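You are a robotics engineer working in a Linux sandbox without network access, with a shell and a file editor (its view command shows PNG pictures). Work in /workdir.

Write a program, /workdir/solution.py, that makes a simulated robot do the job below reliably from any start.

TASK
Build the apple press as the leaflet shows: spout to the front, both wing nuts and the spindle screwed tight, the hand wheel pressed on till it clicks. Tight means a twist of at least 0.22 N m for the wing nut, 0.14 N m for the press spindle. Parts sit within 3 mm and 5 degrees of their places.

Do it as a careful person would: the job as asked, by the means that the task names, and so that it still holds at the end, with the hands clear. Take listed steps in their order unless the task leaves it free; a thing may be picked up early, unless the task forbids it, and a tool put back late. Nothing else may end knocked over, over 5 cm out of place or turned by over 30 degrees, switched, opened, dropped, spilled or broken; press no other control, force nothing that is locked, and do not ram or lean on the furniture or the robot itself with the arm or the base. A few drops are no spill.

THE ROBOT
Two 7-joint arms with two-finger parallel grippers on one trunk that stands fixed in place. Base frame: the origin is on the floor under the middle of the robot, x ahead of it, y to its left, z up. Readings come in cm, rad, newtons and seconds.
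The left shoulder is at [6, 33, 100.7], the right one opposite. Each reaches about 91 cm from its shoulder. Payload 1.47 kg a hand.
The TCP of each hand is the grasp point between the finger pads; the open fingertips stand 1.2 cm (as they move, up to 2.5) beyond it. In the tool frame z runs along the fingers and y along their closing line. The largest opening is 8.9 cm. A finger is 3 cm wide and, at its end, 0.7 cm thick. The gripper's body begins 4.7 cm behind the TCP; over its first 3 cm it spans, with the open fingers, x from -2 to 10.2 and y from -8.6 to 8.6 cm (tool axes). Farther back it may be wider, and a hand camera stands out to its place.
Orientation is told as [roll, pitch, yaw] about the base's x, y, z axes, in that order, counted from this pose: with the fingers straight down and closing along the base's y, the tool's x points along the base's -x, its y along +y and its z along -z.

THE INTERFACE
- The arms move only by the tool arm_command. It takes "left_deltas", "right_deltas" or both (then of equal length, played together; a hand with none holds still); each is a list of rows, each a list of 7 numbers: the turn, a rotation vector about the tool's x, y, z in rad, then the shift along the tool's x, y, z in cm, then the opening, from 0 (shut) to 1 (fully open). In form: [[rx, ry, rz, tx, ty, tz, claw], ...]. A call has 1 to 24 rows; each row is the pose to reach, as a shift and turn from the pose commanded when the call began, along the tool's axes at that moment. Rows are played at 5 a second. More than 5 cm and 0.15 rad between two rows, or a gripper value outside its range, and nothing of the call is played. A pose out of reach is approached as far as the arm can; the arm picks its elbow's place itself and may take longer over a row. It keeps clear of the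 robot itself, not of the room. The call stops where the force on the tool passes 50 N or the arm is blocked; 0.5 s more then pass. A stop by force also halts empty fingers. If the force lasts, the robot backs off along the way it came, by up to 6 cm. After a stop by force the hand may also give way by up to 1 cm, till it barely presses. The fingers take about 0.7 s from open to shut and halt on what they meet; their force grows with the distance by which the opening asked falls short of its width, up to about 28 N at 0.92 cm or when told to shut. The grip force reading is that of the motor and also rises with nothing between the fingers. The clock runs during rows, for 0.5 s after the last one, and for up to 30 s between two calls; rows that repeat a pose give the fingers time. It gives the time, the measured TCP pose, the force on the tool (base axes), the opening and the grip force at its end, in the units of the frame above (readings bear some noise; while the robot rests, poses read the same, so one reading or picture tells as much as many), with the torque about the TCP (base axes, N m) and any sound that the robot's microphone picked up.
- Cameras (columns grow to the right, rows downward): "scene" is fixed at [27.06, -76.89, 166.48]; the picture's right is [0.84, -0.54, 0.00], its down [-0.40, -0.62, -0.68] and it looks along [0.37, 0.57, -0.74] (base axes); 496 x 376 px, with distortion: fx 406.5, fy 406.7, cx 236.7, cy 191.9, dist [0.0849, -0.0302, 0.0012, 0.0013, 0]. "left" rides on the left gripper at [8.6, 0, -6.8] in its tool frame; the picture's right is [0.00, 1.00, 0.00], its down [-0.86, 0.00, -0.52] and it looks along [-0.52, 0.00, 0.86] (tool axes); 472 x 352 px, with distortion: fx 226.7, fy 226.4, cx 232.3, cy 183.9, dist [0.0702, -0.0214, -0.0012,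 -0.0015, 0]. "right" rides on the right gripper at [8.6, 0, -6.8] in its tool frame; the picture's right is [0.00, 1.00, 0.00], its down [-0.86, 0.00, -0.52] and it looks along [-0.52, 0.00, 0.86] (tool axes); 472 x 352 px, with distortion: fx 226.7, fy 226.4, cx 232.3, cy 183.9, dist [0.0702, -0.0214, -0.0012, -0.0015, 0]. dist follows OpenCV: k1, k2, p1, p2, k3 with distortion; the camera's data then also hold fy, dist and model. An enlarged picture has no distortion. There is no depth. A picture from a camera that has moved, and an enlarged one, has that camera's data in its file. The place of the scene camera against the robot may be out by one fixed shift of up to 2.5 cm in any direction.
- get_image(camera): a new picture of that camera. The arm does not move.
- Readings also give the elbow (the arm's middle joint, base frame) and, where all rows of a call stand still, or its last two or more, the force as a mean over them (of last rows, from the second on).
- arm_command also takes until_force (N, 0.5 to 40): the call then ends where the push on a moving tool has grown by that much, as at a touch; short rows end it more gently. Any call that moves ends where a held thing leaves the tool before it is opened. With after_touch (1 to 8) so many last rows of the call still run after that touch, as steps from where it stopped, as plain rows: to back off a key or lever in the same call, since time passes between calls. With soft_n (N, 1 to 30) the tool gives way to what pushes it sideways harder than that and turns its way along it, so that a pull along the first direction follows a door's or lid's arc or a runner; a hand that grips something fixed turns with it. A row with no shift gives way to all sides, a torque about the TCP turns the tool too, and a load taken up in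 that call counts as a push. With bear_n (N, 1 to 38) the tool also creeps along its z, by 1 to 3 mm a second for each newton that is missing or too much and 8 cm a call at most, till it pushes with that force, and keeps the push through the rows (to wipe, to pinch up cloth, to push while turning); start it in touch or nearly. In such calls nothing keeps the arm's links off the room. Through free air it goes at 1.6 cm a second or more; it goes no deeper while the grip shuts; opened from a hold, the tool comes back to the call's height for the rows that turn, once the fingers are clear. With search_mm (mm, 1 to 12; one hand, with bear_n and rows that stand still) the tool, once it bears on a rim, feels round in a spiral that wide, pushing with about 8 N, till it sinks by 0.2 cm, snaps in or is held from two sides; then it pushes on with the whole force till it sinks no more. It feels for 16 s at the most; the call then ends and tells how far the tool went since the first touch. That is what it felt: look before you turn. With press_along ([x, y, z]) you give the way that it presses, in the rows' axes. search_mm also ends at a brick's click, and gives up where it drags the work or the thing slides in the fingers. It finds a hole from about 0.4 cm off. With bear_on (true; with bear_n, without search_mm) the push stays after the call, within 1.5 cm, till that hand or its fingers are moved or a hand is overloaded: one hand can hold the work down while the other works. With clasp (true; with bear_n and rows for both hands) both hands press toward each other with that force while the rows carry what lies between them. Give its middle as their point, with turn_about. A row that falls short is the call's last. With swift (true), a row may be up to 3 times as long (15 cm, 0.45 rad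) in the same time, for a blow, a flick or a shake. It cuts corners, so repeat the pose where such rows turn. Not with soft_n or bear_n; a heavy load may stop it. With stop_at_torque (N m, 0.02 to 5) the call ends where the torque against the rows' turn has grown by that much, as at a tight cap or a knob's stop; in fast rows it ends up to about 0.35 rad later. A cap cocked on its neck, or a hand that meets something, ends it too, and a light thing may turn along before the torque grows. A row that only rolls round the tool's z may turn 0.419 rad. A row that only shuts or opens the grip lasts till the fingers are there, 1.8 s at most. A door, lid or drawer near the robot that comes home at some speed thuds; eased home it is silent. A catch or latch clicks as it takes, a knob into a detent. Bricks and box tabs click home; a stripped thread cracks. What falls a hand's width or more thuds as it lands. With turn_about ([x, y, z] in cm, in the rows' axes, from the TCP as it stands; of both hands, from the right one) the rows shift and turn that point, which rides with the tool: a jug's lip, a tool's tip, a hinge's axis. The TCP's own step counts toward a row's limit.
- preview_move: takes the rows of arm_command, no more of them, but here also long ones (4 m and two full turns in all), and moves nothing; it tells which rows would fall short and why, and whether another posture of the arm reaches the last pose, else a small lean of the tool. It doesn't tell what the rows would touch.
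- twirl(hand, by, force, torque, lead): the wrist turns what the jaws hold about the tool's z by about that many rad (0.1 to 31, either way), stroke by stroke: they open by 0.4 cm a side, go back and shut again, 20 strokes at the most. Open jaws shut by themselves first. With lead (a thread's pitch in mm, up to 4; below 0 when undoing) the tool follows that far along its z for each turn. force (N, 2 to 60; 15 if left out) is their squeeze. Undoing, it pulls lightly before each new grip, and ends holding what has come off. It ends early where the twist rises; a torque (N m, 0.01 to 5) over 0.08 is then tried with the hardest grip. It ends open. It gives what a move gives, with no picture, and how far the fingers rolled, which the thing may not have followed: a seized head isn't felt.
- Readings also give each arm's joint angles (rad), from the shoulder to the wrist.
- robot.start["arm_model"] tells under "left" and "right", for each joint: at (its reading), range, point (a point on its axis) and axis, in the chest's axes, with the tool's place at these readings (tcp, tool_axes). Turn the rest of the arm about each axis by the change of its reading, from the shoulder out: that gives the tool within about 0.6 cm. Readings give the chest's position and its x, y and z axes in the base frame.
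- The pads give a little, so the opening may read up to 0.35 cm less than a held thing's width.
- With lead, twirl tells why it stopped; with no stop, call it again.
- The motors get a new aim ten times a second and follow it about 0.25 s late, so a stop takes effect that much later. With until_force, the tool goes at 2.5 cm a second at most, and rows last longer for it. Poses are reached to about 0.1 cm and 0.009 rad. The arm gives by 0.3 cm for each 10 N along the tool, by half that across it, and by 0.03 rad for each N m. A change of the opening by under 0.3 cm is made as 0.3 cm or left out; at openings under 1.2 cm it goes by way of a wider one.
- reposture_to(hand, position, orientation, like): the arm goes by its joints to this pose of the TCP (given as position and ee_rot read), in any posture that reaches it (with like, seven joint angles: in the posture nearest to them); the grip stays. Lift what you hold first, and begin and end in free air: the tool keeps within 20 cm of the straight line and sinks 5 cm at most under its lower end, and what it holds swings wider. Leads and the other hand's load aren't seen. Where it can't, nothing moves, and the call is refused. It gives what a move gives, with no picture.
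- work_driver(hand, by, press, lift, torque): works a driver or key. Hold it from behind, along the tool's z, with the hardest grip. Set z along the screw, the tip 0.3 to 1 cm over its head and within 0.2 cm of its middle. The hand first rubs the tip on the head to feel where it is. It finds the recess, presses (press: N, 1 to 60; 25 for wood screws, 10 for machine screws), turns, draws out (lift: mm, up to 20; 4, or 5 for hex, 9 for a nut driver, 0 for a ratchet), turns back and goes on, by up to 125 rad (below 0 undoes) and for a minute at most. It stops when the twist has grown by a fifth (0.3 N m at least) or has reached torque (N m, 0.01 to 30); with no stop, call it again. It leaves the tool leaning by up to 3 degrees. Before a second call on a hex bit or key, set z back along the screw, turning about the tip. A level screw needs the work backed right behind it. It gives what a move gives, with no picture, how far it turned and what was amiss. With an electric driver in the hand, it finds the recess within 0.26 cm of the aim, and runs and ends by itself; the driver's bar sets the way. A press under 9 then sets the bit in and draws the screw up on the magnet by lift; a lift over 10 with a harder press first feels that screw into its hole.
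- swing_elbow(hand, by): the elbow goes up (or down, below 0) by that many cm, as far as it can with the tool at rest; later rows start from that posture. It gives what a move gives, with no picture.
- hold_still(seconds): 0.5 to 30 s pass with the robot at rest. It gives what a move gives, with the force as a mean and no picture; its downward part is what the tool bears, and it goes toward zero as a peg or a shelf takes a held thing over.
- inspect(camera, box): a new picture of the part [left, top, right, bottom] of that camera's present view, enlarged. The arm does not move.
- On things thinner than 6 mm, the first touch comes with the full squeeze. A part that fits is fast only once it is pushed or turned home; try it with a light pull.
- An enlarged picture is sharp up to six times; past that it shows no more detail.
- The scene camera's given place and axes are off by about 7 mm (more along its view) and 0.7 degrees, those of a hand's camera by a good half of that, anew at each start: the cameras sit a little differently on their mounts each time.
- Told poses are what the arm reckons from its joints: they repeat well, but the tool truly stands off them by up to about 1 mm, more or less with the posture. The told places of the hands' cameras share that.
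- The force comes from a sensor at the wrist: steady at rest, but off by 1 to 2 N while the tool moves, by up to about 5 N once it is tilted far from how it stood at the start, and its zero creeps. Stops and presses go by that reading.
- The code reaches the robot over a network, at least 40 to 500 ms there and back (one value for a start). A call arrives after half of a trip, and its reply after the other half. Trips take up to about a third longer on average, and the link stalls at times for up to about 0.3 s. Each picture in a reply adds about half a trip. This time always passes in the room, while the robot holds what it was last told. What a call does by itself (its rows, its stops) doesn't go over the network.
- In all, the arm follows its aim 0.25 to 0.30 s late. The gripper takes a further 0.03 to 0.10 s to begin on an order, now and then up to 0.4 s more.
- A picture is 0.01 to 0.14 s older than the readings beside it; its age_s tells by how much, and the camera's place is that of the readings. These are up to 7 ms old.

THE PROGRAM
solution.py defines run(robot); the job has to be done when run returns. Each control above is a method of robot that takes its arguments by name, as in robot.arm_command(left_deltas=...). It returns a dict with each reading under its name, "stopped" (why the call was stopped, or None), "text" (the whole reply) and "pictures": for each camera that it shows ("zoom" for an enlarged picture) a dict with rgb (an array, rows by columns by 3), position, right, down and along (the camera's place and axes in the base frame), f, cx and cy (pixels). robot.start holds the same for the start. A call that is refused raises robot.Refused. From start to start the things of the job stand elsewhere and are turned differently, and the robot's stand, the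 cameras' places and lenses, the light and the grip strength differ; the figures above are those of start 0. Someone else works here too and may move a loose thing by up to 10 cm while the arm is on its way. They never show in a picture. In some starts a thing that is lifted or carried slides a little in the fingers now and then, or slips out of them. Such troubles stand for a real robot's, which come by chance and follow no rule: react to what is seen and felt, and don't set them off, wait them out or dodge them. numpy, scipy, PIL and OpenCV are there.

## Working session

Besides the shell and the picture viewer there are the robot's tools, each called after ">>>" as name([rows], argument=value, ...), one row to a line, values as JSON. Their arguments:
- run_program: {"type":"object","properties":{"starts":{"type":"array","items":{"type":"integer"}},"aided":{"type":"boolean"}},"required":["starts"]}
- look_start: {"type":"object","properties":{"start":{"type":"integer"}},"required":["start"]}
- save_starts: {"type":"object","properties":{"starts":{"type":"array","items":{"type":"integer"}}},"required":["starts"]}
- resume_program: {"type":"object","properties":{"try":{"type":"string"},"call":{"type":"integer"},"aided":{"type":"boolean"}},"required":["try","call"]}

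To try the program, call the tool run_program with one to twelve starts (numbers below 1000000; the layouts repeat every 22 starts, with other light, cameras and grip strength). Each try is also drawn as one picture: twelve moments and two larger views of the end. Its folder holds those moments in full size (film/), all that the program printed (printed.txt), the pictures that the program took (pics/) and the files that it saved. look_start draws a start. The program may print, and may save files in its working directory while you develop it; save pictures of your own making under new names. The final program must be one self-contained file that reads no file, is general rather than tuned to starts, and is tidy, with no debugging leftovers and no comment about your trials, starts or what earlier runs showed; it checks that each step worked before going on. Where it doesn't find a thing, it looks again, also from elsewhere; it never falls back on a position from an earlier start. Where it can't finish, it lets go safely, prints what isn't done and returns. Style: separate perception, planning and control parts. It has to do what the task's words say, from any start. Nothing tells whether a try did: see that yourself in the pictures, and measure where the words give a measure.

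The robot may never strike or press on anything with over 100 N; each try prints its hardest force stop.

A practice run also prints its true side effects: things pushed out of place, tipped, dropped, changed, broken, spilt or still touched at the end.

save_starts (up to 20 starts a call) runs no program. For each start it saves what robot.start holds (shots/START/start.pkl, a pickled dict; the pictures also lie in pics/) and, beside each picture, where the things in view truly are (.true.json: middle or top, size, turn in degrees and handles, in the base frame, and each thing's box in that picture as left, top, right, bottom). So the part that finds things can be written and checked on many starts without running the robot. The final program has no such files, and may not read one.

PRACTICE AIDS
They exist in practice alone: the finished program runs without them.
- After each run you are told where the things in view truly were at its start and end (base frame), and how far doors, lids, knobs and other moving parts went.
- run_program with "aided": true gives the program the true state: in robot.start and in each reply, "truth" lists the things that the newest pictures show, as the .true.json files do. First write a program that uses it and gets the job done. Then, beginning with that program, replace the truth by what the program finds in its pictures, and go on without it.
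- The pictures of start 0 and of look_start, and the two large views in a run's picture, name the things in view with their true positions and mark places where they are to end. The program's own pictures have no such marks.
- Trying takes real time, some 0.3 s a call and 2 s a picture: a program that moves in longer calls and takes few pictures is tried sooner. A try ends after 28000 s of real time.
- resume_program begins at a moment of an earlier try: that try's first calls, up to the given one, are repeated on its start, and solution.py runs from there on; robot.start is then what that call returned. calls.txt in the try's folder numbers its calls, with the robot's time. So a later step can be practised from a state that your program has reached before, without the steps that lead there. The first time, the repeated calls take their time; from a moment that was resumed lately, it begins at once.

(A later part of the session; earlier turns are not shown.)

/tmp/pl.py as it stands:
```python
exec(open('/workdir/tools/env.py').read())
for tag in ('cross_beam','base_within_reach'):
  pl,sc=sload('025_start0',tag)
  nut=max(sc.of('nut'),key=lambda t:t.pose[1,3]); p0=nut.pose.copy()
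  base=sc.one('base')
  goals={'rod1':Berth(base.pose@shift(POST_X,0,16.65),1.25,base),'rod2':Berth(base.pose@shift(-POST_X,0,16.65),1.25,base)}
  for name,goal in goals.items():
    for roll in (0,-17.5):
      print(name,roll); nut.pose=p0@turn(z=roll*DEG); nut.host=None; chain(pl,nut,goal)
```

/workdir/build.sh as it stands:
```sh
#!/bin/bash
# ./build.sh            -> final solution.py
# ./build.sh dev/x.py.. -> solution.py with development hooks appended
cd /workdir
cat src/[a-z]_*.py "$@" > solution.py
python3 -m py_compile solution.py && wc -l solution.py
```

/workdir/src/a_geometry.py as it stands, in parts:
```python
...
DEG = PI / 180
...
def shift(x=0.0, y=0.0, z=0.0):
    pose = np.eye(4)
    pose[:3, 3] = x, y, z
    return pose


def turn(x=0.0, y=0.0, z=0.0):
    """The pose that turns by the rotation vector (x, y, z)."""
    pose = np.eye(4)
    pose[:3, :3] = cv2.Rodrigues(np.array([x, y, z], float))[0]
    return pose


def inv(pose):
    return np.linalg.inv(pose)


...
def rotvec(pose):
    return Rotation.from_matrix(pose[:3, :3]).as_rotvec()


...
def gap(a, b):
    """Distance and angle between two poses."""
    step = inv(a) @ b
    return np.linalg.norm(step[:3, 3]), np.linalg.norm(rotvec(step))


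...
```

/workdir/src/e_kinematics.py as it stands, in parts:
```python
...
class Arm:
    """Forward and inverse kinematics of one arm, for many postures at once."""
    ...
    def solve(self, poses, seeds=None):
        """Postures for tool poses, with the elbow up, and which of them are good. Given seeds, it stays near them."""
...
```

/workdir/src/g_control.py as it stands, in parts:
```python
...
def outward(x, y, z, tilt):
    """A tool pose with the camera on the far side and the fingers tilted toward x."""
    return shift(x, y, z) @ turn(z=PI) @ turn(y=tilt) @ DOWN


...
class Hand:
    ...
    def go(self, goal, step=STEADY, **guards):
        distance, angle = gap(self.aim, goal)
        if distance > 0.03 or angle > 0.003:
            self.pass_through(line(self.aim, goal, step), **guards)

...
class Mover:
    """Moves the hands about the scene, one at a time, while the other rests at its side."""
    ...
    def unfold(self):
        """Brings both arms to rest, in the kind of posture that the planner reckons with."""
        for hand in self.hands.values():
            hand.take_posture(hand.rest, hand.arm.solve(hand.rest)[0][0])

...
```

```bash
cd /workdir; cat > dev/t13.py <<'E'
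def run(robot):
    m = Mover(robot); m.unfold(); h = m.hands['right']
    Arm.FOLDED_ELBOW = h.arm.high[3] = 2.9
    for tilt, spin in ((0, 0), (0, 2.6), (20, 0), (-15, 0)):
        for z in (76, 86):
            ds = np.arange(40, 17, -2.0)
            P = [h.front @ shift(0, -8) @ outward(d, 0, z, tilt * DEG) @ turn(z=spin) for d in ds]
            rows = [[*map(float, rotvec(s)), *map(float, s[:3, 3]), 1.0] for s in inv(h.aim) @ np.array(P)]
            q, g = h.arm.solve(np.array(P))
            print(tilt, spin, z, 'q4', q[:, 3].round(2).tolist(), robot.preview_move(right_deltas=rows)['text'][:330])
    h.go(h.front @ shift(0, -8) @ outward(40, 0, 100, 0), 2.5)
    for d in (34, 30, 27, 24, 21):
        p = h.front @ shift(0, -8) @ outward(d, 0, 92, 0)
        try: h.go(p, 2.0)
        except Trouble as e: print(e)
        print(d, np.round(gap(h.pose, p), 3), h.joints, h.arm.solve(p)[0][0].round(2))
E
./build.sh dev/t13.py
```

```text
2869 solution.py
```

>>> run_program(starts=[19], aided=true)

```text
start 19: the program ran to its end; ended at 20 s after 18 calls; force stops 0; side effects: none; picture: runs/063_start19/film.png
truly, at the start (base frame, cm): apple press base middle [51.5, -52.1, 82.9], turned 133.0 degrees; juice pan middle [68.2, -40.6, 75.2], turned -135.0 degrees; basket disc middle [36.2, -75.0, 75.6], turned 38.0 degrees; basket stave middle [60.4, -17.9, 78.3], turned -138.0 degrees; basket stave middle [57.0, -21.0, 78.3], turned -138.0 degrees; basket stave middle [53.6, -24.1, 78.3], turned -138.0 degrees; basket stave middle [50.1, -27.1, 78.3], turned -138.0 degrees; basket stave middle [64.7, -22.7, 78.3], turned -138.0 degrees; basket stave middle [61.3, -25.7, 78.3], turned -138.0 degrees; basket stave middle [57.8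, -28.8, 78.3], turned -138.0 degrees; basket stave middle [54.4, -31.9, 78.3], turned -138.0 degrees; basket hoop middle [25.7, -89.7, 74.8], turned -46.0 degrees; pressing plate middle [77.9, -27.4, 77.1], turned -58.0 degrees; cross beam middle [37.2, -41.3, 75.6], turned -140.0 degrees; brass spacer middle [34.0, -54.7, 76.0], turned 73.0 degrees; brass spacer middle [-1.0, -76.8, 76.0], turned -128.0 degrees
truly, at the end (base frame, cm): apple press base middle [51.5, -52.1, 82.9], turned 133.0 degrees; juice pan middle [68.2, -40.6, 75.2], turned -135.0 degrees; basket disc middle [36.2, -75.0, 75.6], turned 38.0 degrees; basket stave middle [60.4, -17.9, 78.3], turned -138.0 degrees; basket stave middle [57.0, -21.0, 78.3], turned -138.0 degrees; basket stave middle [53.6, -24.1, 78.3], turned -138.0 degrees; basket stave middle [50.1, -27.1, 78.3], turned -138.0 degrees; basket stave middle [64.7, -22.7, 78.3], turned -138.0 degrees; basket stave middle [61.3, -25.7, 78.3], turned -138.0 degrees; basket stave middle [57.8, -28.8, 78.3], turned -138.0 degrees; basket stave middle [54.4, -31.9, 78.3], turned -138.0 degrees; basket hoop middle [25.7, -89.7, 74.8], turned -46.0 degrees; pressing plate middle [77.9, -27.4, 77.1], turned -58.0 degrees; cross beam middle [37.2, -41.3, 75.6], turned -140.0 degrees; brass spacer middle [34.0, -54.7, 76.0], turned 73.0 degrees; wing nut middle [25.4, -59.9, 74.9], turned 31.0 degrees
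0 0 76 q4 [2.48, 2.55, 2.62, 2.69, 2.75, 2.82, 2.88, 2.95, 3.0, 3.0, 3.0, 3.0] every row is in reach
0 0 86 q4 [2.43, 2.49, 2.56, 2.63, 2.69, 2.75, 2.81, 2.87, 2.93, 2.98, 3.0, 3.0] every row is in reach
0 2.6 76 q4 [2.48, 2.55, 2.62, 2.69, 2.75, 2.82, 2.88, 2.95, 3.0, 3.0, 3.0, 3.0] every row is in reach
0 2.6 86 q4 [2.43, 2.49, 2.56, 2.63, 2.69, 2.75, 2.81, 2.87, 2.93, 2.98, 3.0, 3.0] every row is in reach
20 0 76 q4 [2.74, 2.8, 2.83, 2.89, 2.98, 3.0, 3.0, 3.0, 3.0, 3.0, 3.0, 3.0] every row is in reach
20 0 86 q4 [2.73, 2.79, 2.85, 2.92, 2.98, 3.0, 3.0, 3.0, 3.0, 3.0, 3.0, 3.0] right hand would fall short: row 11, 12 (row 11: joint 2, 4 at its end (1 is at the shoulder); short by 1.1 cm and 0.0 rad; another posture of the arm reaches the last pose)
-15 0 76 q4 [2.23, 2.31, 2.38, 2.45, 2.53, 2.6, 2.66, 2.73, 2.8, 2.86, 2.93, 2.99] every row is in reach
-15 0 86 q4 [2.17, 2.25, 2.32, 2.39, 2.46, 2.53, 2.59, 2.65, 2.72, 2.78, 2.83, 2.89] every row is in reach
34 [0.059 0.002] [-1.248 -0.363  0.225  2.534  0.098  0.963 -0.309] [-1.01 -0.35 -0.    2.53 -0.    0.96 -0.23]
30 [0.048 0.002] [-1.236 -0.51   0.185  2.649  0.108  1.    -0.351] [-1.04 -0.5   0.    2.65 -0.    0.99 -0.26]
27 [0.076 0.002] [-1.23  -0.63   0.154  2.73   0.106  1.04  -0.377] [-1.07 -0.62  0.    2.73 -0.    1.03 -0.29]
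24 [0.043 0.004] [-1.251 -0.759  0.14   2.805  0.11   1.094 -0.417] [-1.1  -0.75  0.    2.81 -0.    1.09 -0.32]
21 [0.047 0.002] [-1.255 -0.902  0.103  2.873  0.089  1.171 -0.443] [-1.15 -0.9   0.    2.87  0.    1.17 -0.36]
```

```bash
cd /workdir; cat runs/062_start19/printed.txt | cut -c1-520
```

```text
cat: runs/062_start19/printed.txt: No such file or directory
```

```bash
cd /workdir && ls && cat build.sh && wc -l src/*.py && grep -n "FOLDED_ELBOW" -r src
```

```text
__pycache__
build.sh
dev
exp
fl
lg
pics
res.sh
res10.sh
runs
shots
sm
solution.py
solution_034.py
solution_042.py
solution_056.py
solution_057.py
solution_059.py
solution_061.py
src
src_bak025
src_bak059
src_bak061
start0
tb
tmp
tools
v
v_old
#!/bin/bash
# ./build.sh            -> final solution.py
# ./build.sh dev/x.py.. -> solution.py with development hooks appended
cd /workdir
cat src/[a-z]_*.py "$@" > solution.py
python3 -m py_compile solution.py && wc -l solution.py
   257 src/a_geometry.py
   257 src/b_parts.py
   300 src/c_fitting.py
   398 src/d_finding.py
   108 src/e_kinematics.py
   627 src/f_planning.py
   237 src/g_control.py
   248 src/h_lookout.py
   225 src/i_handling.py
   196 src/j_assembly.py
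  2853 total
src/e_kinematics.py:30:    STRAIGHT_ELBOW, FOLDED_ELBOW = 0.5, 2.43
src/e_kinematics.py:36:        self.low[3], self.high[3], self.high[5] = self.STRAIGHT_ELBOW, self.FOLDED_ELBOW, 2.3
src/e_kinematics.py:88:            joints[active, 3] = np.minimum(joints[active, 3], self.FOLDED_ELBOW + 0.1)
src/e_kinematics.py:97:        return (1.5 * ramp(size[:, 3], 2.1, self.FOLDED_ELBOW) + 1.2 * ramp(size[:, 6], 2.3, 3.0) + 0.05 * size[:, 6]
```

```bash
cd /workdir && cat src/e_kinematics.py && cat tmp/pl.py
```

```text
# ======================================================================================
# Planning: the arm's kinematics
# ======================================================================================

def frame(position, axes):
    pose = shift(*position)
    pose[:3, :3] = Rotation.from_matrix(np.transpose(axes)).as_matrix()
    return pose


def shifted(poses, offsets):
    """Poses moved by offsets in the base frame; both broadcast."""
    shape = np.broadcast_shapes(poses.shape[:-2], np.shape(offsets)[:-1])
    moved = np.broadcast_to(poses, shape + (4, 4)).copy()
    moved[..., :3, 3] += offsets
    return moved


def carried(poses, balls):
    """Balls (x, y, z, radius) that are given in the tool frame, for each of many tool poses."""
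    centres = balls[:, :3] @ poses[..., :3, :3].swapaxes(-1, -2) + poses[..., None, :3, 3]
    return np.concatenate([centres, np.broadcast_to(balls[:, 3:], centres.shape[:-1] + (1,))], -1)


class Arm:
    """Forward and inverse kinematics of one arm, for many postures at once."""

    STRAIGHT_ELBOW, FOLDED_ELBOW = 0.5, 2.43
    KEEP_NEAR_ZERO = np.array([0, 0, 0.6, 0, 0.15, 0, 0])

    def __init__(self, model, chest):
        self.rest = np.array(model["at"])
        self.low, self.high = (np.array(model["range"]) + (0.1, -0.1)).T
        self.low[3], self.high[3], self.high[5] = self.STRAIGHT_ELBOW, self.FOLDED_ELBOW, 2.3
        self.points, self.axes = apply(chest, model["point"]), unit(model["axis"]) @ chest[:3, :3].T
        self.tool = chest @ frame(model["tcp"], model["tool_axes"])
        self.shoulder = self.points[0]
        self.crosses = np.array([np.cross(np.eye(3), axis) for axis in self.axes])

    def chain(self, joints):
        """Per posture: the tool's pose, a point on each joint's axis and the direction of that axis."""
        count = len(joints)
        rotation, offset = np.tile(np.eye(3), (count, 1, 1)), np.zeros((count, 3))
        points, axes = np.empty((count, 7, 3)), np.empty((count, 7, 3))
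        for k, cross in enumerate(self.crosses):
            points[:, k], axes[:, k] = rotation @ self.points[k] + offset, rotation @ self.axes[k]
            angle = (joints[:, k] - self.rest[k])[:, None, None]
            rotation = rotation @ (np.eye(3) + np.sin(angle) * cross + (1 - np.cos(angle)) * (cross @ cross))
            offset = points[:, k] - rotation @ self.points[k]
        tools = np.tile(EYE, (count, 1, 1))
        tools[:, :3, :3], tools[:, :3, 3] = rotation @ self.tool[:3, :3], rotation @ self.tool[:3, 3] + offset
        return tools, points, axes

    def seeds(self, poses):
        wrists = poses[:, :3, 3] - 25 * poses[:, :3, 2] - self.shoulder
        bearing = np.arctan2(wrists[:, 1], wrists[:, 0])
        outward = np.cos(bearing) * poses[:, 0, 2] + np.sin(bearing) * poses[:, 1, 2]
        joints = np.tile([0, 0.3, 0, 1.7, 0, 0, 0.0], (len(poses), 1))
        joints[:, 0], joints[:, 5] = bearing * self.axes[0, 2], 1.4 - np.arctan2(outward, -poses[:, 2, 2])
        tools, _, axes = self.chain(joints)
        have, want = tools[:, :3, 0], poses[:, :3, 0]
        joints[:, 6] = np.arctan2((np.cross(have, want) * axes[:, 6]).sum(1), (have * want).sum(1))
        return joints

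    def solve(self, poses, seeds=None):
        """Postures for tool poses, with the elbow up, and which of them are good. Given seeds, it stays near them."""
        poses = poses.reshape(-1, 4, 4)
        fresh = seeds is None
        joints = self.seeds(poses) if fresh else np.array(np.broadcast_to(seeds, (len(poses), 7)))
        miss = np.full(len(poses), np.inf)
        active = np.flatnonzero(np.linalg.norm(poses[:, :3, 3] - 24.7 * poses[:, :3, 2] - self.shoulder, axis=1) < 73)
        for round_ in range(24 if fresh else 12):
            if not len(active):
                break
            tools, points, axes = self.chain(joints[active])
            turned = poses[active, :3, :3] @ tools[:, :3, :3].swapaxes(1, 2)
            error = np.hstack([(poses[active, :3, 3] - tools[:, :3, 3]) / 30, Rotation.from_matrix(turned).as_rotvec()])
            miss[active] = np.linalg.norm(error, axis=1)
            jacobian = np.concatenate([np.cross(axes, tools[:, None, :3, 3] - points) / 30, axes], 2)
            bias = -self.KEEP_NEAR_ZERO * joints[active] * (fresh and round_ < 14)
            error -= (bias[:, None] @ jacobian)[:, 0]
            step = bias + (jacobian @ np.linalg.solve(jacobian.swapaxes(1, 2) @ jacobian + 4e-4 * np.eye(6),
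                                                      error[..., None]))[..., 0]
            largest = np.abs(step).max(1)
            joints[active] += step * np.minimum(1, 0.45 / (largest + 1e-9))[:, None]
            joints[active, 3] = np.minimum(joints[active, 3], self.FOLDED_ELBOW + 0.1)
            active = active[(largest > 0.01) | (miss[active] > 1e-3)]
        if fresh:
            joints[:, 6] = wrap(joints[:, 6])
        return joints, (miss < 4e-3) & (joints > self.low).all(1) & (joints < self.high).all(1)

    def strain(self, joints):
        """How awkward postures are: cramped, twisted, or near a limit or the wrist's dead point."""
        size = np.abs(joints)
        return (1.5 * ramp(size[:, 3], 2.1, self.FOLDED_ELBOW) + 1.2 * ramp(size[:, 6], 2.3, 3.0) + 0.05 * size[:, 6]
                + 0.6 * size[:, 2] + 0.3 * size[:, 4] + 0.5 * ramp(size[:, 5], 0.25, 0.0))

    def forearm(self, joints):
        """Balls that cover the forearm and the wrist."""
        _, points, axes = self.chain(joints)
        wrist = points[:, 5]
        back = axes[:, 4] * np.sign(((points[:, 3] - wrist) * axes[:, 4]).sum(1, keepdims=True))
        centres = [wrist + length * back for length in (12, 18, 24)]
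        for side in (-axes[:, 5], axes[:, 5]):
            centres += [wrist + 3.5 * side, wrist + 6 * back + 2.5 * side, (wrist + points[:, 6]) / 2 + side]
        return np.pad(np.stack(centres, 1), ((0, 0), (0, 0), (0, 1)), constant_values=6.0)
exec(open('tools/env.py').read())
class R: pass
s=int(sys.argv[1])
r=R(); r.start=pickle.load(open(f'shots/{s}/start.pkl','rb')); A=Assembly(r); sc=A.scene; pl=A.planner; h=sc.heading
for n,y in STATIONS:
    hand, leeway = A.mover.hands[n], lattice(4.0, 8, 4, 4) + 4 * UP
    poses = h @ shifted(outward(53, y, 112, 31 * DEG), leeway); joints, good = hand.arm.solve(poses)
    print(n,y,leeway[np.argmin(np.where(good, np.linalg.norm(leeway, axis=1) + 2 * hand.arm.strain(joints), np.inf))],end='; ')
sc.table=Solid('table',0,200,outline=apply(h,[(49,-75,0),(109,-75,0),(109,55,0),(49,55,0)])[:,:2])
sc.things+=[Thing(KINDS[n],p) for n,p in truth(s)]
st=sc.of('stave'); c=np.mean([t.pose[:3,3] for t in st],0); rack=Thing(KINDS['rack'],shift(c[0],c[1],74)@turn(z=yaw_of(st[0].pose))); sc.things.append(rack)
for t in st: t.host=rack
v=first_views(r)[0]
for n in ('wheel','holder','spindle','nut'):
    f=find_parts([v],KINDS[n],sc.table,74.0,sc.things,KINDS[n].count,0.2); sc.things+=f
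    print(n,[(apply(inv(h),t.middle).round(),round(tilt_of(t.pose),1)) for t in f])
sc.mind_leaflet(); print('leaflet',apply(inv(h),sc.leaflet[:3,3]))
base=sc.one('base'); base.placed=True; print('shortfall',Walk(pl).shortfall(base.pose), gap(Walk(pl).plan()[-1],base.pose))
for step in A.steps[1:]:
    if not sc.of(step.part,False): print('no',step.part); continue
    t0=time.time(); host=sc.one(step.host); goal=Berth(host.pose@shift(z=step.travel)@step.place,step.entry,host)
    th=pl.easiest(sc.of(step.part,False),goal); out=[]
    for _ in range(4):
        try: m=pl.routable(th,lambda: pl.next_move(th,goal))
        except Trouble as e: out.append(str(e)); break
        out.append('%s c%.1f t%.0f>%.0f %s'%(m.take.hand,m.cost,180-tilt_of(m.take.tool)/DEG,180-tilt_of(m.leave.tool)/DEG,apply(inv(h),m.target.pose[:3,3]).round()))
        th.pose=m.leave.part@inv(m.leave.part)@m.target.rest; th.host=m.target.host
        if m.target is goal: break
    th.pose,th.placed,th.host=goal.pose,True,host
    if step.travel:
        try: out.append(pl.turning_hold(th,host.pose@step.place).hand)
        except Trouble as e: out.append(str(e))
        th.pose=host.pose@step.place
    print(step.title,out,round(time.time()-t0),flush=True)
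```

```bash
cd /workdir && cat src/f_planning.py
```

```text
# ======================================================================================
# Planning: grips, places and routes
# ======================================================================================

USUAL_LEVEL = 74.0
FAR = 3.0
LEAST_CLEARANCE = 0.12
ROOMY, TIGHT = (0.8, 0.45), (0.8, 0.45, LEAST_CLEARANCE)
TRANSIT_CLEARANCE = 1.3
HOVER = 1.5
LOOSE_HEIGHT = 8.0
LAST_TURN = 1.0


class Trouble(Exception):
    """Something did not go as planned; the step may be tried again."""


class Lost(Trouble):
    """A thing is not where it was thought to be."""

    def __init__(self, thing, how="is not where it was"):
        super().__init__("the %s %s" % (thing.kind.name, how))
        self.thing = thing


@dataclass
class Scene:
    """What is known of the room: the table's heading, height and outline, and the things and the leaflet on it."""
    heading: np.ndarray
    level: float = USUAL_LEVEL
    table: Solid = None
    things: list = field(default_factory=list)
    leaflet: np.ndarray = None

    def obstacles(self, but=()):
        return bodies(self.things, but) + ([] if self.leaflet is None else [(LEAFLET, self.leaflet)])

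    def mind_leaflet(self):
        """Keeps room for the leaflet's stand: behind where the base stood first, and behind all that lies there."""
        if self.leaflet is None and self.of("base"):
            self.leaflet = shift(*self.one("base").pose[:3, 3]) @ self.heading @ shift(17.5)
        for thing in self.things if self.leaflet is not None else ():
            x, y, _ = apply(inv(self.leaflet) @ thing.pose, thing.kind.shape.points).T
            self.leaflet = self.leaflet @ shift(np.max(x[np.abs(y) < LEAFLET.half[1]] + 4.0, initial=0.0))

    def of(self, name, placed=None):
        return [t for t in self.things if t.kind.name == name and placed in (None, t.placed)]

    def one(self, name):
        if not self.of(name):
            raise Trouble("the %s is missing" % name)
        return self.of(name)[0]

    def lacks(self, kind):
        return kind.count - len(self.of(kind.name))

    def guests(self, host):
        """All that stands in or on a thing."""
        return [guest for thing in self.things if thing.host is host for guest in [thing] + self.guests(thing)]

    def move(self, thing, pose):
        """Gives a thing a new pose, and takes its guests along."""
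        change = pose @ inv(thing.pose)
        for moved in [thing] + self.guests(thing):
            moved.pose = change @ moved.pose


def clearance(balls, obstacles, level=-np.inf):
    """Per set of balls, the least distance to the obstacles and the table, up to FAR."""
    flat = balls.reshape(-1, 4)
    if not len(flat):
        return np.zeros(balls.shape[:-2])
    centres, radii = flat[:, :3], flat[:, 3]
    least = np.minimum(FAR, centres[:, 2] - radii - level)
    low, high = (centres - radii[:, None]).min(0), (centres + radii[:, None]).max(0)
    for shape, pose in obstacles:
        middle = apply(pose, shape.middle)
        if np.linalg.norm(middle - np.clip(middle, low, high)) > shape.extent + FAR:
            continue
        local = apply(inv(pose), centres)
        near = np.flatnonzero((np.abs(local - shape.middle) - shape.half).max(1) - radii < least)
        if len(near):
            least[near] = np.minimum(least[near], shape.distance(local[near]) - radii[near])
    return least.reshape(balls.shape[:-1]).min(-1)


def hand_with(opening, load=None):
    """The balls of the hand and of what it holds; `load` is (shape, its pose in the tool frame)."""
    balls = hand_balls(round(min(opening, FULL_OPENING), 1))
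    if load is None:
        return balls
    points = apply(load[1], thinned(load[0].points, 400))
    return np.vstack([balls, np.pad(points, ((0, 0), (0, 1)))])


@dataclass
class Grip:
    """The tool's pose in a part's frame while the jaws are shut on one of its sites."""
    tool: np.ndarray
    site: Site
    cost: float


@functools.lru_cache(None)
def grips_of(name):
    kind, grips = KINDS[name], []
    for site in kind.sites:
        steps = int(site.askew / (7.5 * DEG) + 0.01)
        for tilt, (rank, depth), offset in itertools.product(
                7.5 * DEG * np.arange(-steps, steps + 1), enumerate(site.depths), site.offsets):
            tool = (site.at @ turn(y=tilt) @ shift(-np.sign(tilt) * offset, 0, fingertip(site.width) - depth)
                    @ turn(y=PI))
            balls = carried(tool, hand_with(site.width + 0.5))
            if (tilt or not offset) and clearance(balls, [(kind.shape, EYE)]) > LEAST_CLEARANCE:
                grips += [Grip(tool @ flip, site, site.cost + 0.5 * rank + abs(offset)) for flip in turns(2)]
    return grips


@dataclass
class Berth:
    """A pose in which a part stays put. It goes in and out along the vertical, over the length `entry`.

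    `host` is the thing that fixes that pose, and `upright` asks for a tool that points straight down.
    A part that is let go leaning falls into the pose `fallen`.
    """
    pose: np.ndarray
    entry: float = 0.0
    host: Thing = None
    upright: bool = False
    fallen: np.ndarray = None

    @property
    def rest(self):
        return self.pose if self.fallen is None else self.fallen


@dataclass
class Hold:
    """How a hand takes a part from a berth or leaves it there; the open hand comes and goes along `away`."""
    hand: str
    grip: Grip
    tool: np.ndarray
    joints: np.ndarray
    opening: float
    away: np.ndarray

    @property
    def part(self):
        return self.tool @ inv(self.grip.tool)

    @property
    def standoff(self):
        return shift(*self.away) @ self.tool


class Holds:
    """All the ways in which the hands reach a part in one berth. Collisions are checked on demand."""

    STANDOFF = 5.0

    def __init__(self, arms, scene, thing, berth, banned=()):
        self.arms, self.level, self.berth = arms, scene.level, berth
        self.others, self.itself = scene.obstacles([thing]), [(thing.kind.shape, berth.pose)]
        self.grips = grips_of(thing.kind.name)
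        tools = berth.pose @ np.array(thing.kind.twins)[:, None] @ np.array([g.tool for g in self.grips])
        index = np.tile(np.arange(len(self.grips)), len(thing.kind.twins))
        tools = tools.reshape(-1, 4, 4)
        tilt = np.arccos(np.clip(-tools[:, 2, 2], -1, 1))
        sight = np.arccos(-(tools @ CAMERA_MOUNT)[:, 2, 2].clip(-1, 1))
        cost = (np.array([g.cost for g in self.grips])[index] + 0.5 * (tilt / (30 * DEG)) ** 2
                + 2.0 * ramp(sight, 40 * DEG, 80 * DEG))
        keep = np.flatnonzero(tilt < (2.5 if berth.upright else 62) * DEG)
        columns = []
        for number, (hand, arm) in enumerate(arms.items()):
            joints, good = arm.solve(tools[keep])
            for tool in (tool for other, tool in banned if other == hand):
                good &= (np.abs(tools[keep] - tool)[:, :3].max(1) > (0.7, 0.7, 0.1, 2.0)).any(1)
            raised = joints.copy()
            raised[good], good[good] = arm.solve(shifted(tools[keep][good], UP * (berth.entry + 3.0)), joints[good])
            good &= np.abs(raised - joints).max(1) < 0.3 + 0.06 * berth.entry
            _, headroom = arm.solve(shifted(tools[keep][good], UP * (berth.entry + 10.0)), raised[good])
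            rows = keep[good]
            strain = np.maximum(arm.strain(joints[good]), arm.strain(raised[good])) + 1.5 * ~headroom
            columns.append((number * len(self.grips) + index[rows], tools[rows], joints[good], cost[rows] + strain))
        self.keys, self.tools, self.joints, self.costs = (np.concatenate(c) for c in zip(*columns))
        self.checked = {}

    def cheapest(self):
        """Per pair of hand and grip: the least cost that is not yet ruled out, and the row that has it."""
        costs, rows = np.full(len(self.arms) * len(self.grips), np.inf), np.zeros(len(self.arms) * len(self.grips), int)
        order = np.argsort(-self.costs, kind="stable")
        costs[self.keys[order]], rows[self.keys[order]] = self.costs[order], order
        return costs, rows

    def check(self, row):
        """The hold of a row, or None if the hand would touch something; the row's cost is brought up to date."""
        if row not in self.checked:
            self.checked[row], extra = self._checked(row)
            self.costs[row] += extra
        return self.checked[row]

    def _checked(self, row):
        number, index = divmod(self.keys[row], len(self.grips))
        hand, grip, tool, joints = list(self.arms)[number], self.grips[index], self.tools[row], self.joints[row]
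        arm, width = self.arms[hand], grip.site.width
        rises = np.arange(0, self.berth.entry + HOVER, 0.7)[:, None] * UP
        shut = carried(shifted(tool, rises), hand_with(width))
        if (clearance(shut[0], self.others, self.level) < LEAST_CLEARANCE
                or clearance(arm.forearm(joints[None]), self.others, self.level)[0] < 0.5):
            return None, np.inf
        room = clearance(shut, self.others).min()
        if room < LEAST_CLEARANCE:
            return None, np.inf
        best, cost = None, np.inf
        ways = [-tool[:3, 2]] + ([UP, unit(UP - tool[:3, 2])] if tool[2, 2] > -0.99 else [])
        for (rank, play), (turned, way) in itertools.product(enumerate((2.4, 1.4, 0.7)), enumerate(ways)):
            least = 0.35 * rank + 0.3 * turned
            if least >= cost:
                continue
            opening, away = min(width + play, FULL_OPENING), self.STANDOFF * way
            balls = carried(shifted(tool, np.linspace(0, 1, 8)[:, None] ** 1.3 * away), hand_with(opening))
            side = min(room, clearance(balls, self.others).min())
            value = least + 2.5 * ramp(side, 0.9, LEAST_CLEARANCE)
            if (value < cost and min(side, clearance(balls, self.itself, self.level).min()) > LEAST_CLEARANCE
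                    and reaches_along(arm, joints, tool, away)):
                best, cost = Hold(hand, grip, tool, joints, opening, away), value
        return best, cost

    def best(self):
        """The cheapest hold that is free."""
        while len(self.costs) and np.isfinite(self.costs.min()):
            row = np.argmin(self.costs)
            if row in self.checked:
                return self.checked[row]
            self.check(row)
        return None


def reaches_along(arm, joints, tool, offset):
    """Whether the arm can shift the tool by an offset without a great change of posture."""
    ends, good = arm.solve(shifted(tool, offset), joints)
    return good[0] and np.abs(ends[0] - joints).max() < 0.15 + 0.06 * np.linalg.norm(offset)


def room_at(arm, postures, balls, obstacles, floor):
    """Per posture, the clearance of the hand and the forearm."""
    tools = arm.chain(postures)[0]
    return clearance(np.concatenate([carried(tools, balls), arm.forearm(postures)], 1), obstacles, floor)


def swing_is_free(arm, first, last, balls, obstacles, floor):
    """Whether all joints can turn at once from one posture to another."""
    count = 3 + int(np.abs(last - first) @ (65, 65, 55, 55, 35, 35, 14) / 1.5)
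    postures = np.linspace(first, last, count)
    return all(room_at(arm, part, balls, obstacles, floor).min() > TRANSIT_CLEARANCE
               for part in (postures[count // 2:][:1], postures[::6], postures))


@dataclass
class Move:
    """One hand takes a part from one berth to another without changing its grip."""
    take: Hold
    leave: Hold
    source: Berth
    target: Berth
    cost: float


def direct_move(source, target, limit=np.inf):
    """The cheapest move between two sets of holds, if one costs less than the limit."""
    while True:
        (first, first_rows), (second, second_rows) = source.cheapest(), target.cheapest()
        total = first + second
        keys = np.argsort(total)[:12]
        if total[keys[0]] >= limit:
            return None
        rows = first_rows[keys[0]], second_rows[keys[0]]
        if rows[0] in source.checked and rows[1] in target.checked:
            return Move(source.checked[rows[0]], target.checked[rows[1]], source.berth, target.berth, total[keys[0]])
        for key in keys[total[keys] < min(limit, total[keys[0]] + 0.5)]:
            if source.check(first_rows[key]):
                target.check(second_rows[key])


class Planner:
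    """Chooses grips, places for a change of grip, and routes through the scene."""

    GOOD_COST, REGRIP_COST = 7.0, 4.5

    def __init__(self, arms, scene):
        self.arms, self.scene, self.banned = arms, scene, []

    def holds(self, thing, berth):
        return Holds(self.arms, self.scene, thing, berth, self.banned)

    def berth_of(self, thing):
        """Where a part is now, and how far it has to rise to come free."""
        points, others = apply(thing.pose, thing.kind.shape.points), bodies(self.scene.things, [thing])
        lowest = points[:, 2].min()
        tops = [solid.corners @ pose[2, :3] + pose[2, 3] for shape, pose in others for solid in shape.solids
                if solid.distance(apply(inv(pose), points[points[:, 2] < lowest + 0.3])).min() < 0.1]
        return Berth(thing.pose, max([0.0] + [top.max() - lowest for top in tops]), thing.host)

    def stances_for(self, thing):
        """The ways to set a part down, as (stance, range of yaws, lean, price); it may always lie as it does now."""
        kind, height = thing.kind, (shift(z=-self.scene.level) @ thing.pose)[2]
        ways = [(stance, period, None, 0.0) for stance, period in kind.steady]
        ways += [(stance, period, None, 2.5) for stance, period in kind.stances[len(kind.steady):]
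                 if any(np.allclose((stance @ twin)[2], height, atol=0.15) for twin in kind.twins)]
        return ways + [(EYE, 2 * PI, lean, 0.0) for lean in kind.tipped]

    def spots(self, thing, keep_out=(), per_turn=2):
        """Free berths for a part on the table, near either hand or both, or in its rack or holder; the best first."""
        scene, kind, found = self.scene, thing.kind, []
        others = scene.obstacles([thing]) + list(keep_out)
        cells = lattice(2.0, 100, 100, 0) + UP * scene.level
        radii = np.array([np.linalg.norm(cells[:, :2] - arm.shoulder[:2], axis=1) for arm in self.arms.values()])
        keep = (radii.min(0) < 70) & (scene.table.distance(cells) < -0.5)
        cells, radii = cells[keep], radii[:, keep]
        efforts = np.vstack([np.where(radii < 70, ramp(np.abs(radii - 58), 4, 12), np.inf), 5 * ramp(radii.max(0), 60, 100)])
        efforts += 0.8 * ramp(scene.table.distance(cells), -8, -2)
        for stance, period, lean, price in self.stances_for(thing):
            for yaw in np.arange(0, max(period, 0.1) - 0.01, min(max(period, 0.1), PI / 6)):
                pose = turn(z=yaw) @ stance
                middle = apply(pose, kind.shape.middle)
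                pose = shift(-middle[0], -middle[1]) @ pose
                points = apply(pose, thinned(kind.shape.points, 120)) + cells[:, None]
                room = clearance(np.pad(points, ((0, 0), (0, 0), (0, 1))), others)
< truncated lines 332-370 >
...oute(move.take.hand, *ends, [thing], roomy)
            return None
        obstacles, floor = self.scene.obstacles([thing]), self.scene.level + LOOSE_HEIGHT
        headroom = [max([pose[2, 3] for _, pose, _ in self.exits(arm, end, balls, obstacles, floor, ROOMY)], default=0)
                    for end in ends]
        return holds[np.argmin(headroom)]

    def ban(self, hold):
        self.banned.append((hold.hand, hold.tool))

    @contextlib.contextmanager
    def on_trial(self, hold):
        """Bans a hold if there is trouble with it."""
        try:
            yield
        except Trouble:
            self.ban(hold)
            raise

    def easiest(self, things, goal):
        """Which of several equal parts is the easiest to bring to the goal."""
        if len(things) == 1:
            return things[0]
        target, best, cost = self.holds(things[0], goal), None, np.inf
        sources = {thing: self.holds(thing, self.berth_of(thing)) for thing in things}
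        for thing, source in sources.items():
            move = direct_move(source, target, cost)
            if move:
                best, cost = thing, move.cost
        return best or min(things, key=lambda t: (sources[t].best() is None, np.linalg.norm(t.middle - goal.pose[:3, 3])))

    def next_move(self, thing, goal):
        """The first move of the cheapest way to the goal that has at most two changes of grip."""
        source, target = self.holds(thing, self.berth_of(thing)), self.holds(thing, goal)
        best = direct_move(source, target)
        cost = best.cost if best else np.inf
        if cost < self.GOOD_COST or not source.best() or not target.best():
            return best
        onward, reached = [], []
        for price, berth in self.spots(thing):
            stop = self.holds(thing, berth)
            allowed = cost - price - self.REGRIP_COST
            rest = stop if berth.fallen is None else self.holds(thing, Berth(berth.fallen))
            second = direct_move(rest, target, allowed)
            first = direct_move(source, stop, allowed - (second.cost if second else 0))
            if first and second:
                best, cost = first, first.cost + second.cost + price + self.REGRIP_COST
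            elif first or second:
                (reached if first else onward).append(((first or second).cost + price, rest if first else stop, first))
            if cost < 1.5 * self.GOOD_COST + self.REGRIP_COST and len(onward) + len(reached) > 8:
                break
        reached, onward = (sorted(stops, key=lambda entry: entry[0])[:20] for stops in (reached, onward))
        for (before, stop, first), (after, next_stop, _) in itertools.product(reached, onward):
            middle = direct_move(stop, next_stop, cost - before - after - 2 * self.REGRIP_COST)
            if middle:
                best, cost = first, before + after + middle.cost + 2 * self.REGRIP_COST
        return best

    def move_aside(self, thing, keep_out):
        """A move that puts a part on a free spot of the table, away from the given bodies."""
        source, best, cost = self.holds(thing, self.berth_of(thing)), None, np.inf
        for count, (price, berth) in enumerate(self.spots(thing, keep_out)):
            if best and count >= 60:
                break
            lying = tilt_of(berth.rest) > 0.5
            move = direct_move(source, self.holds(thing, berth), cost - price - 3 * lying)
            if move:
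                best, cost = move, move.cost + price + 3 * lying
        return best

    def turning_hold(self, thing, seat, site=0):
        """A hold from straight above on one of a screw's sites, which stays free while the screw goes down to its seat."""
        drop = thing.pose[2, 3] - seat[2, 3]
        holds = self.holds(thing, Berth(shift(z=-drop) @ thing.pose, drop, upright=True))
        centred = np.array([grip.site is thing.kind.sites[site] and abs(grip.tool[2, 2]) > 0.999 for grip in holds.grips])
        holds.costs[~centred[holds.keys % len(holds.grips)]] = np.inf
        for number, arm in enumerate(self.arms.values()):
            rows = holds.keys // len(holds.grips) == number
            rolled, good = arm.solve(holds.tools[rows] @ turn(z=LAST_TURN), holds.joints[rows])
            holds.costs[rows] += arm.strain(rolled) + 5.0 * ~good
        hold = holds.best()
        if hold is None:
            raise Trouble("no hold from which to turn the " + thing.kind.name)
        return replace(hold, tool=shift(z=drop) @ hold.tool)

    def free_ground(self, hand, tool, balls, but):
        """A tool pose just over a free part of the table, leaning as the tool does now, and its posture."""
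        scene, arm = self.scene, self.arms[hand]
        low = carried(tool, balls)
        height = tool[2, 3] - (low[:, 2] - low[:, 3]).min() + scene.level + 2 * HOVER
        cells = lattice(4.0, 100, 100, 0) + UP * height
        cells = cells[scene.table.distance(cells) < -7]
        poses = np.vstack([shifted(spin @ shift(*-tool[:3, 3]) @ tool, cells) for spin in turns(6)])
        joints, good = arm.solve(poses)
        poses, joints = poses[good], joints[good]
        lowered, good = arm.solve(shifted(poses, -3 * HOVER * UP), joints)
        room = np.where(good, room_at(arm, lowered, balls, scene.obstacles(but), -np.inf), 0)
        if not (room > 1.0).any():
            raise Trouble("no free place on the table")
        k = np.argmin(np.where(room > 1.0,
                               arm.strain(joints) - room + 0.02 * np.linalg.norm((poses - tool)[:, :3, 3], axis=1), np.inf))
        return poses[k], joints[k]

    def exits(self, arm, end, later_balls, obstacles, floor, margins):
        """Ends of straight ways from a pose to where the later balls, too, are in free air, as (length, pose, joints).

        The ways keep the first of the margins that any of them can keep. Roomy ones end well before they have to.
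        """
        def is_free(pose):
            return clearance(carried(pose, later_balls), obstacles, floor) > TRANSIT_CLEARANCE + 0.1

        @functools.cache
        def course(number):
            poses = shifted(tool, lengths[:, None] * ways[number])
            postures, good = arm.solve(poses, joints)
            room = clearance(np.concatenate([carried(poses, balls), arm.forearm(postures)], 1), obstacles, self.scene.level)
            return poses, postures, np.where(good & (np.abs(np.diff(postures, axis=0, prepend=[joints])).max(1) < 0.08),
                                             room, -np.inf)

        (tool, joints, balls), lengths = end, np.arange(0.5, 24, 0.5)
        inward = unit((arm.shoulder - tool[:3, 3]) * (1, 1, 0))
        ways = unit([UP, UP + 0.35 * inward, UP - tool[:3, 2], UP + inward, -tool[:3, 2], 0.3 * UP + inward]
                    + [(x, y, 1) for x, y in polygon(0.2, 8)])
        start = clearance(carried(tool, balls), obstacles, self.scene.level)
        found = [(0.0, tool, joints)] if is_free(tool) else []
        for margin, numbers in itertools.product(margins, (range(6), range(6, len(ways)))):
            for number in numbers:
                poses, postures, room = course(number)
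                last = np.logical_and.accumulate(room > min(margin, start - 0.08)).sum() - (4 if margins is ROOMY else 1)
                found += [(lengths[k] + 0.8 * number, poses[k], postures[k]) for k in (3, 7, 13, 19, 27, 35, last)
                          if 0 <= k <= last and room[k] > TRANSIT_CLEARANCE + 0.1 and is_free(poses[k])]
            if found:
                break
        return sorted(found, key=lambda entry: entry[0])

    def route(self, hand, start, goal, but=(), roomy=False):
        """A straight way out, postures to swing through, and the pose from which the goal is reached straight.

        Start and goal are each given as (tool pose, joints, balls of the hand). If it can, the route stays above all
        loose things, wherever they may stand by now; a roomy route has to, and passes nothing narrowly.
        """
        arm, obstacles = self.arms[hand], self.scene.obstacles(but)
        balls = start[2] if start[2] is goal[2] else np.vstack([start[2], goal[2]])
        for floor in self.scene.level + np.array([LOOSE_HEIGHT] if roomy else [LOOSE_HEIGHT, 0]):
            outs = self.exits(arm, start, balls, obstacles, floor, ROOMY if roomy else TIGHT + (-0.4,))
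            ins = self.exits(arm, goal, balls, obstacles, floor, ROOMY if roomy else TIGHT)
            for out, into in sorted(itertools.product(outs, ins), key=lambda pair: pair[0][0] + pair[1][0])[:300]:
                if swing_is_free(arm, out[2], into[2], balls, obstacles, floor):
                    return out[1], [out[2], into[2]], into[1]
            for out, into in itertools.product(outs[::-1][:4], ins[::-1][:4]):
                high = (out[2] + into[2]) / 2
                high[1:6] = -0.35, 0, 1.9, 0, 1.2
                if all(swing_is_free(arm, end[2], high, balls, obstacles, floor) for end in (out, into)):
                    return out[1], [out[2], high, into[2]], into[1]
        raise Trouble("no free route for the %s hand" % hand)

    def viewpoints(self, hand, point, distance, balls):
        """Free tool poses from which the hand's camera looks at a point, as (cost, yaw, pose, joints)."""
        arm, poses, views = self.arms[hand], [], []
        for yaw, bearing, lean in itertools.product(np.arange(0, 360, 20) * DEG, np.arange(0, 360, 90) * DEG, (0, 15, 30)):
            if lean or not bearing:
                camera = turn(z=yaw + bearing) @ turn(x=lean * DEG) @ turn(z=-bearing) @ FLIP
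                poses.append(shift(*point) @ camera @ shift(z=-distance) @ inv(CAMERA_MOUNT))
                views.append((lean, yaw))
        poses = np.array(poses)
        joints, good = arm.solve(poses)
        good[good] = room_at(arm, joints[good], balls, self.scene.obstacles(), self.scene.level + LOOSE_HEIGHT) > 2.5
        costs = arm.strain(joints) + np.array(views)[:, 0] / 25
        return sorted(((costs[k], views[k][1], poses[k], joints[k]) for k in np.flatnonzero(good)), key=lambda e: e[0])


def posts_of(base):
    return apply(base, [(-POST_X, 0, 0), (POST_X, 0, 0)])


def dragged(base, post, offset):
    """The poses of the base while one post is pulled along; the other post trails behind it."""
    posts, poses = posts_of(base), []
    for lead in np.linspace(posts[post], posts[post] + offset, 2 + int(np.linalg.norm(offset)))[1:]:
        posts[1 - post], posts[post] = lead + 2 * POST_X * unit(posts[1 - post] - lead), lead
        across = posts[1] - posts[0]
        poses.append(shift(*posts.mean(0)) @ turn(z=np.arctan2(across[1], across[0])))
    return poses


class Walk:
    """Plans how the base is pulled, post by post, to where a hand can work straight down on all its screws."""

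    ROD_REACH, MIDDLE_REACH = 66.0, 63.5

    def __init__(self, planner):
        self.planner, self.scene, self.base = planner, planner.scene, planner.scene.one("base")
        rim = self.base.kind.shape.solids[0].outline
        rim = np.vstack([spread(a, b, 1.0) for a, b in zip(rim, np.roll(rim, -1, axis=0))])
        self.rim = np.column_stack([rim, np.full(len(rim), 1.0), np.zeros(len(rim))])
        self.target = self.base.pose

    def shortfall(self, poses):
        """How much farther out the base stands than is comfortable."""
        shoulders = np.array([arm.shoulder[:2] for arm in self.planner.arms.values()])
        places = poses[..., None, :2, 3] + np.array([[-POST_X], [0], [POST_X]]) * poses[..., None, :2, 0]
        radii = np.linalg.norm(places[..., None, :] - shoulders, axis=-1).min(-1)
        return (radii - (self.ROD_REACH, self.MIDDLE_REACH, self.ROD_REACH)).max(-1)

    def room(self, poses, things):
        return clearance(carried(np.array(poses), self.rim), bodies(things, [self.base]))

    def next_pull(self, base, things, lengths):
        """The post to pull next and how far, as long a step as the things in the way allow."""
        errors = posts_of(self.target) - posts_of(base)
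        sizes, least = np.linalg.norm(errors, axis=1), min(0.5, self.room([base], things)[0] - 0.1)
        for post, length in itertools.product(np.argsort(-sizes), lengths):
            offset = unit(errors[post]) * min(length, sizes[post])
            if sizes[post] > 0.8 and self.room(dragged(base, post, offset), things).min() > least:
                return post, offset
        return None

    def plan(self):
        """Chooses where the base is to stand, and gives the poses through which it passes."""
        base, fixed = self.base.pose, [t for t in self.scene.things if not t.kind.sites]
        steps = lattice(1.0, 22, 12, 9)
        poses = shifted(np.array([base @ turn(z=10 * DEG * k) for k in range(-9, 10)])[steps[:, 2].astype(int) + 9],
                        steps * (1, 1, 0))
        costs = np.linalg.norm(steps * (1, 1, 2.5), axis=1) + 8 * np.maximum(self.shortfall(poses) + 0.7, 0)
        order = np.argsort(costs)[:1500]
        poses, costs = poses[order], costs[order]
        rims = carried(poses, self.rim)[..., :3]
        overhang = self.scene.table.distance(rims.reshape(-1, 3)).reshape(len(poses), -1).max(1)
        costs += np.where((overhang < 1.0) & (self.room(poses, fixed) > 1.5), 0, np.inf)
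        for thing in self.scene.things:
            costs += (ramp(self.room(poses, [thing]), 2.5, 1.5)
                      * (0.6 * thing.kind.shape.extent if thing.kind.name != "beam" else 0))
        for k in np.argsort(costs)[:30]:
            self.target, way = poses[k], [base]
            while len(way) < 120 and (pull := self.next_pull(way[-1], fixed, (3.0, 1.5))):
                way += dragged(way[-1], *pull)
            if gap(way[-1], self.target)[0] < 1.2:
                return way
        self.target = base
        return [base]

    def hold(self, post, offset):
        """A hold on a post from which the arm can pull it by the offset."""
        holds = self.planner.holds(self.base, Berth(self.base.pose))
        near = np.linalg.norm((holds.tools[:, :3, 3] - posts_of(self.base.pose)[post])[:, :2], axis=1) < POST_X
        holds.costs[~near] = np.inf
        holds.costs += 0.8 * np.abs(holds.tools[:, :3, 0] @ unit(offset))
        while hold := holds.best():
            arm = self.planner.arms[hold.hand]
            balls = carried(shifted(hold.tool, np.linspace(0, 1, 6)[:, None] * offset), hand_with(hold.opening))
            if (reaches_along(arm, hold.joints, hold.tool, offset)
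                    and reaches_along(arm, hold.joints, hold.tool, offset + hold.away)
                    and clearance(balls, holds.others).min() > 1.0
                    and clearance(carried(hold.tool, hand_with(hold.opening)[hand_with(hold.opening)[:, 3] > 0]),
                                  holds.itself) > 0.8):
                return hold
            holds.costs[np.argmin(holds.costs)] = np.inf
        raise Trouble("no hold on a post of the base")
```

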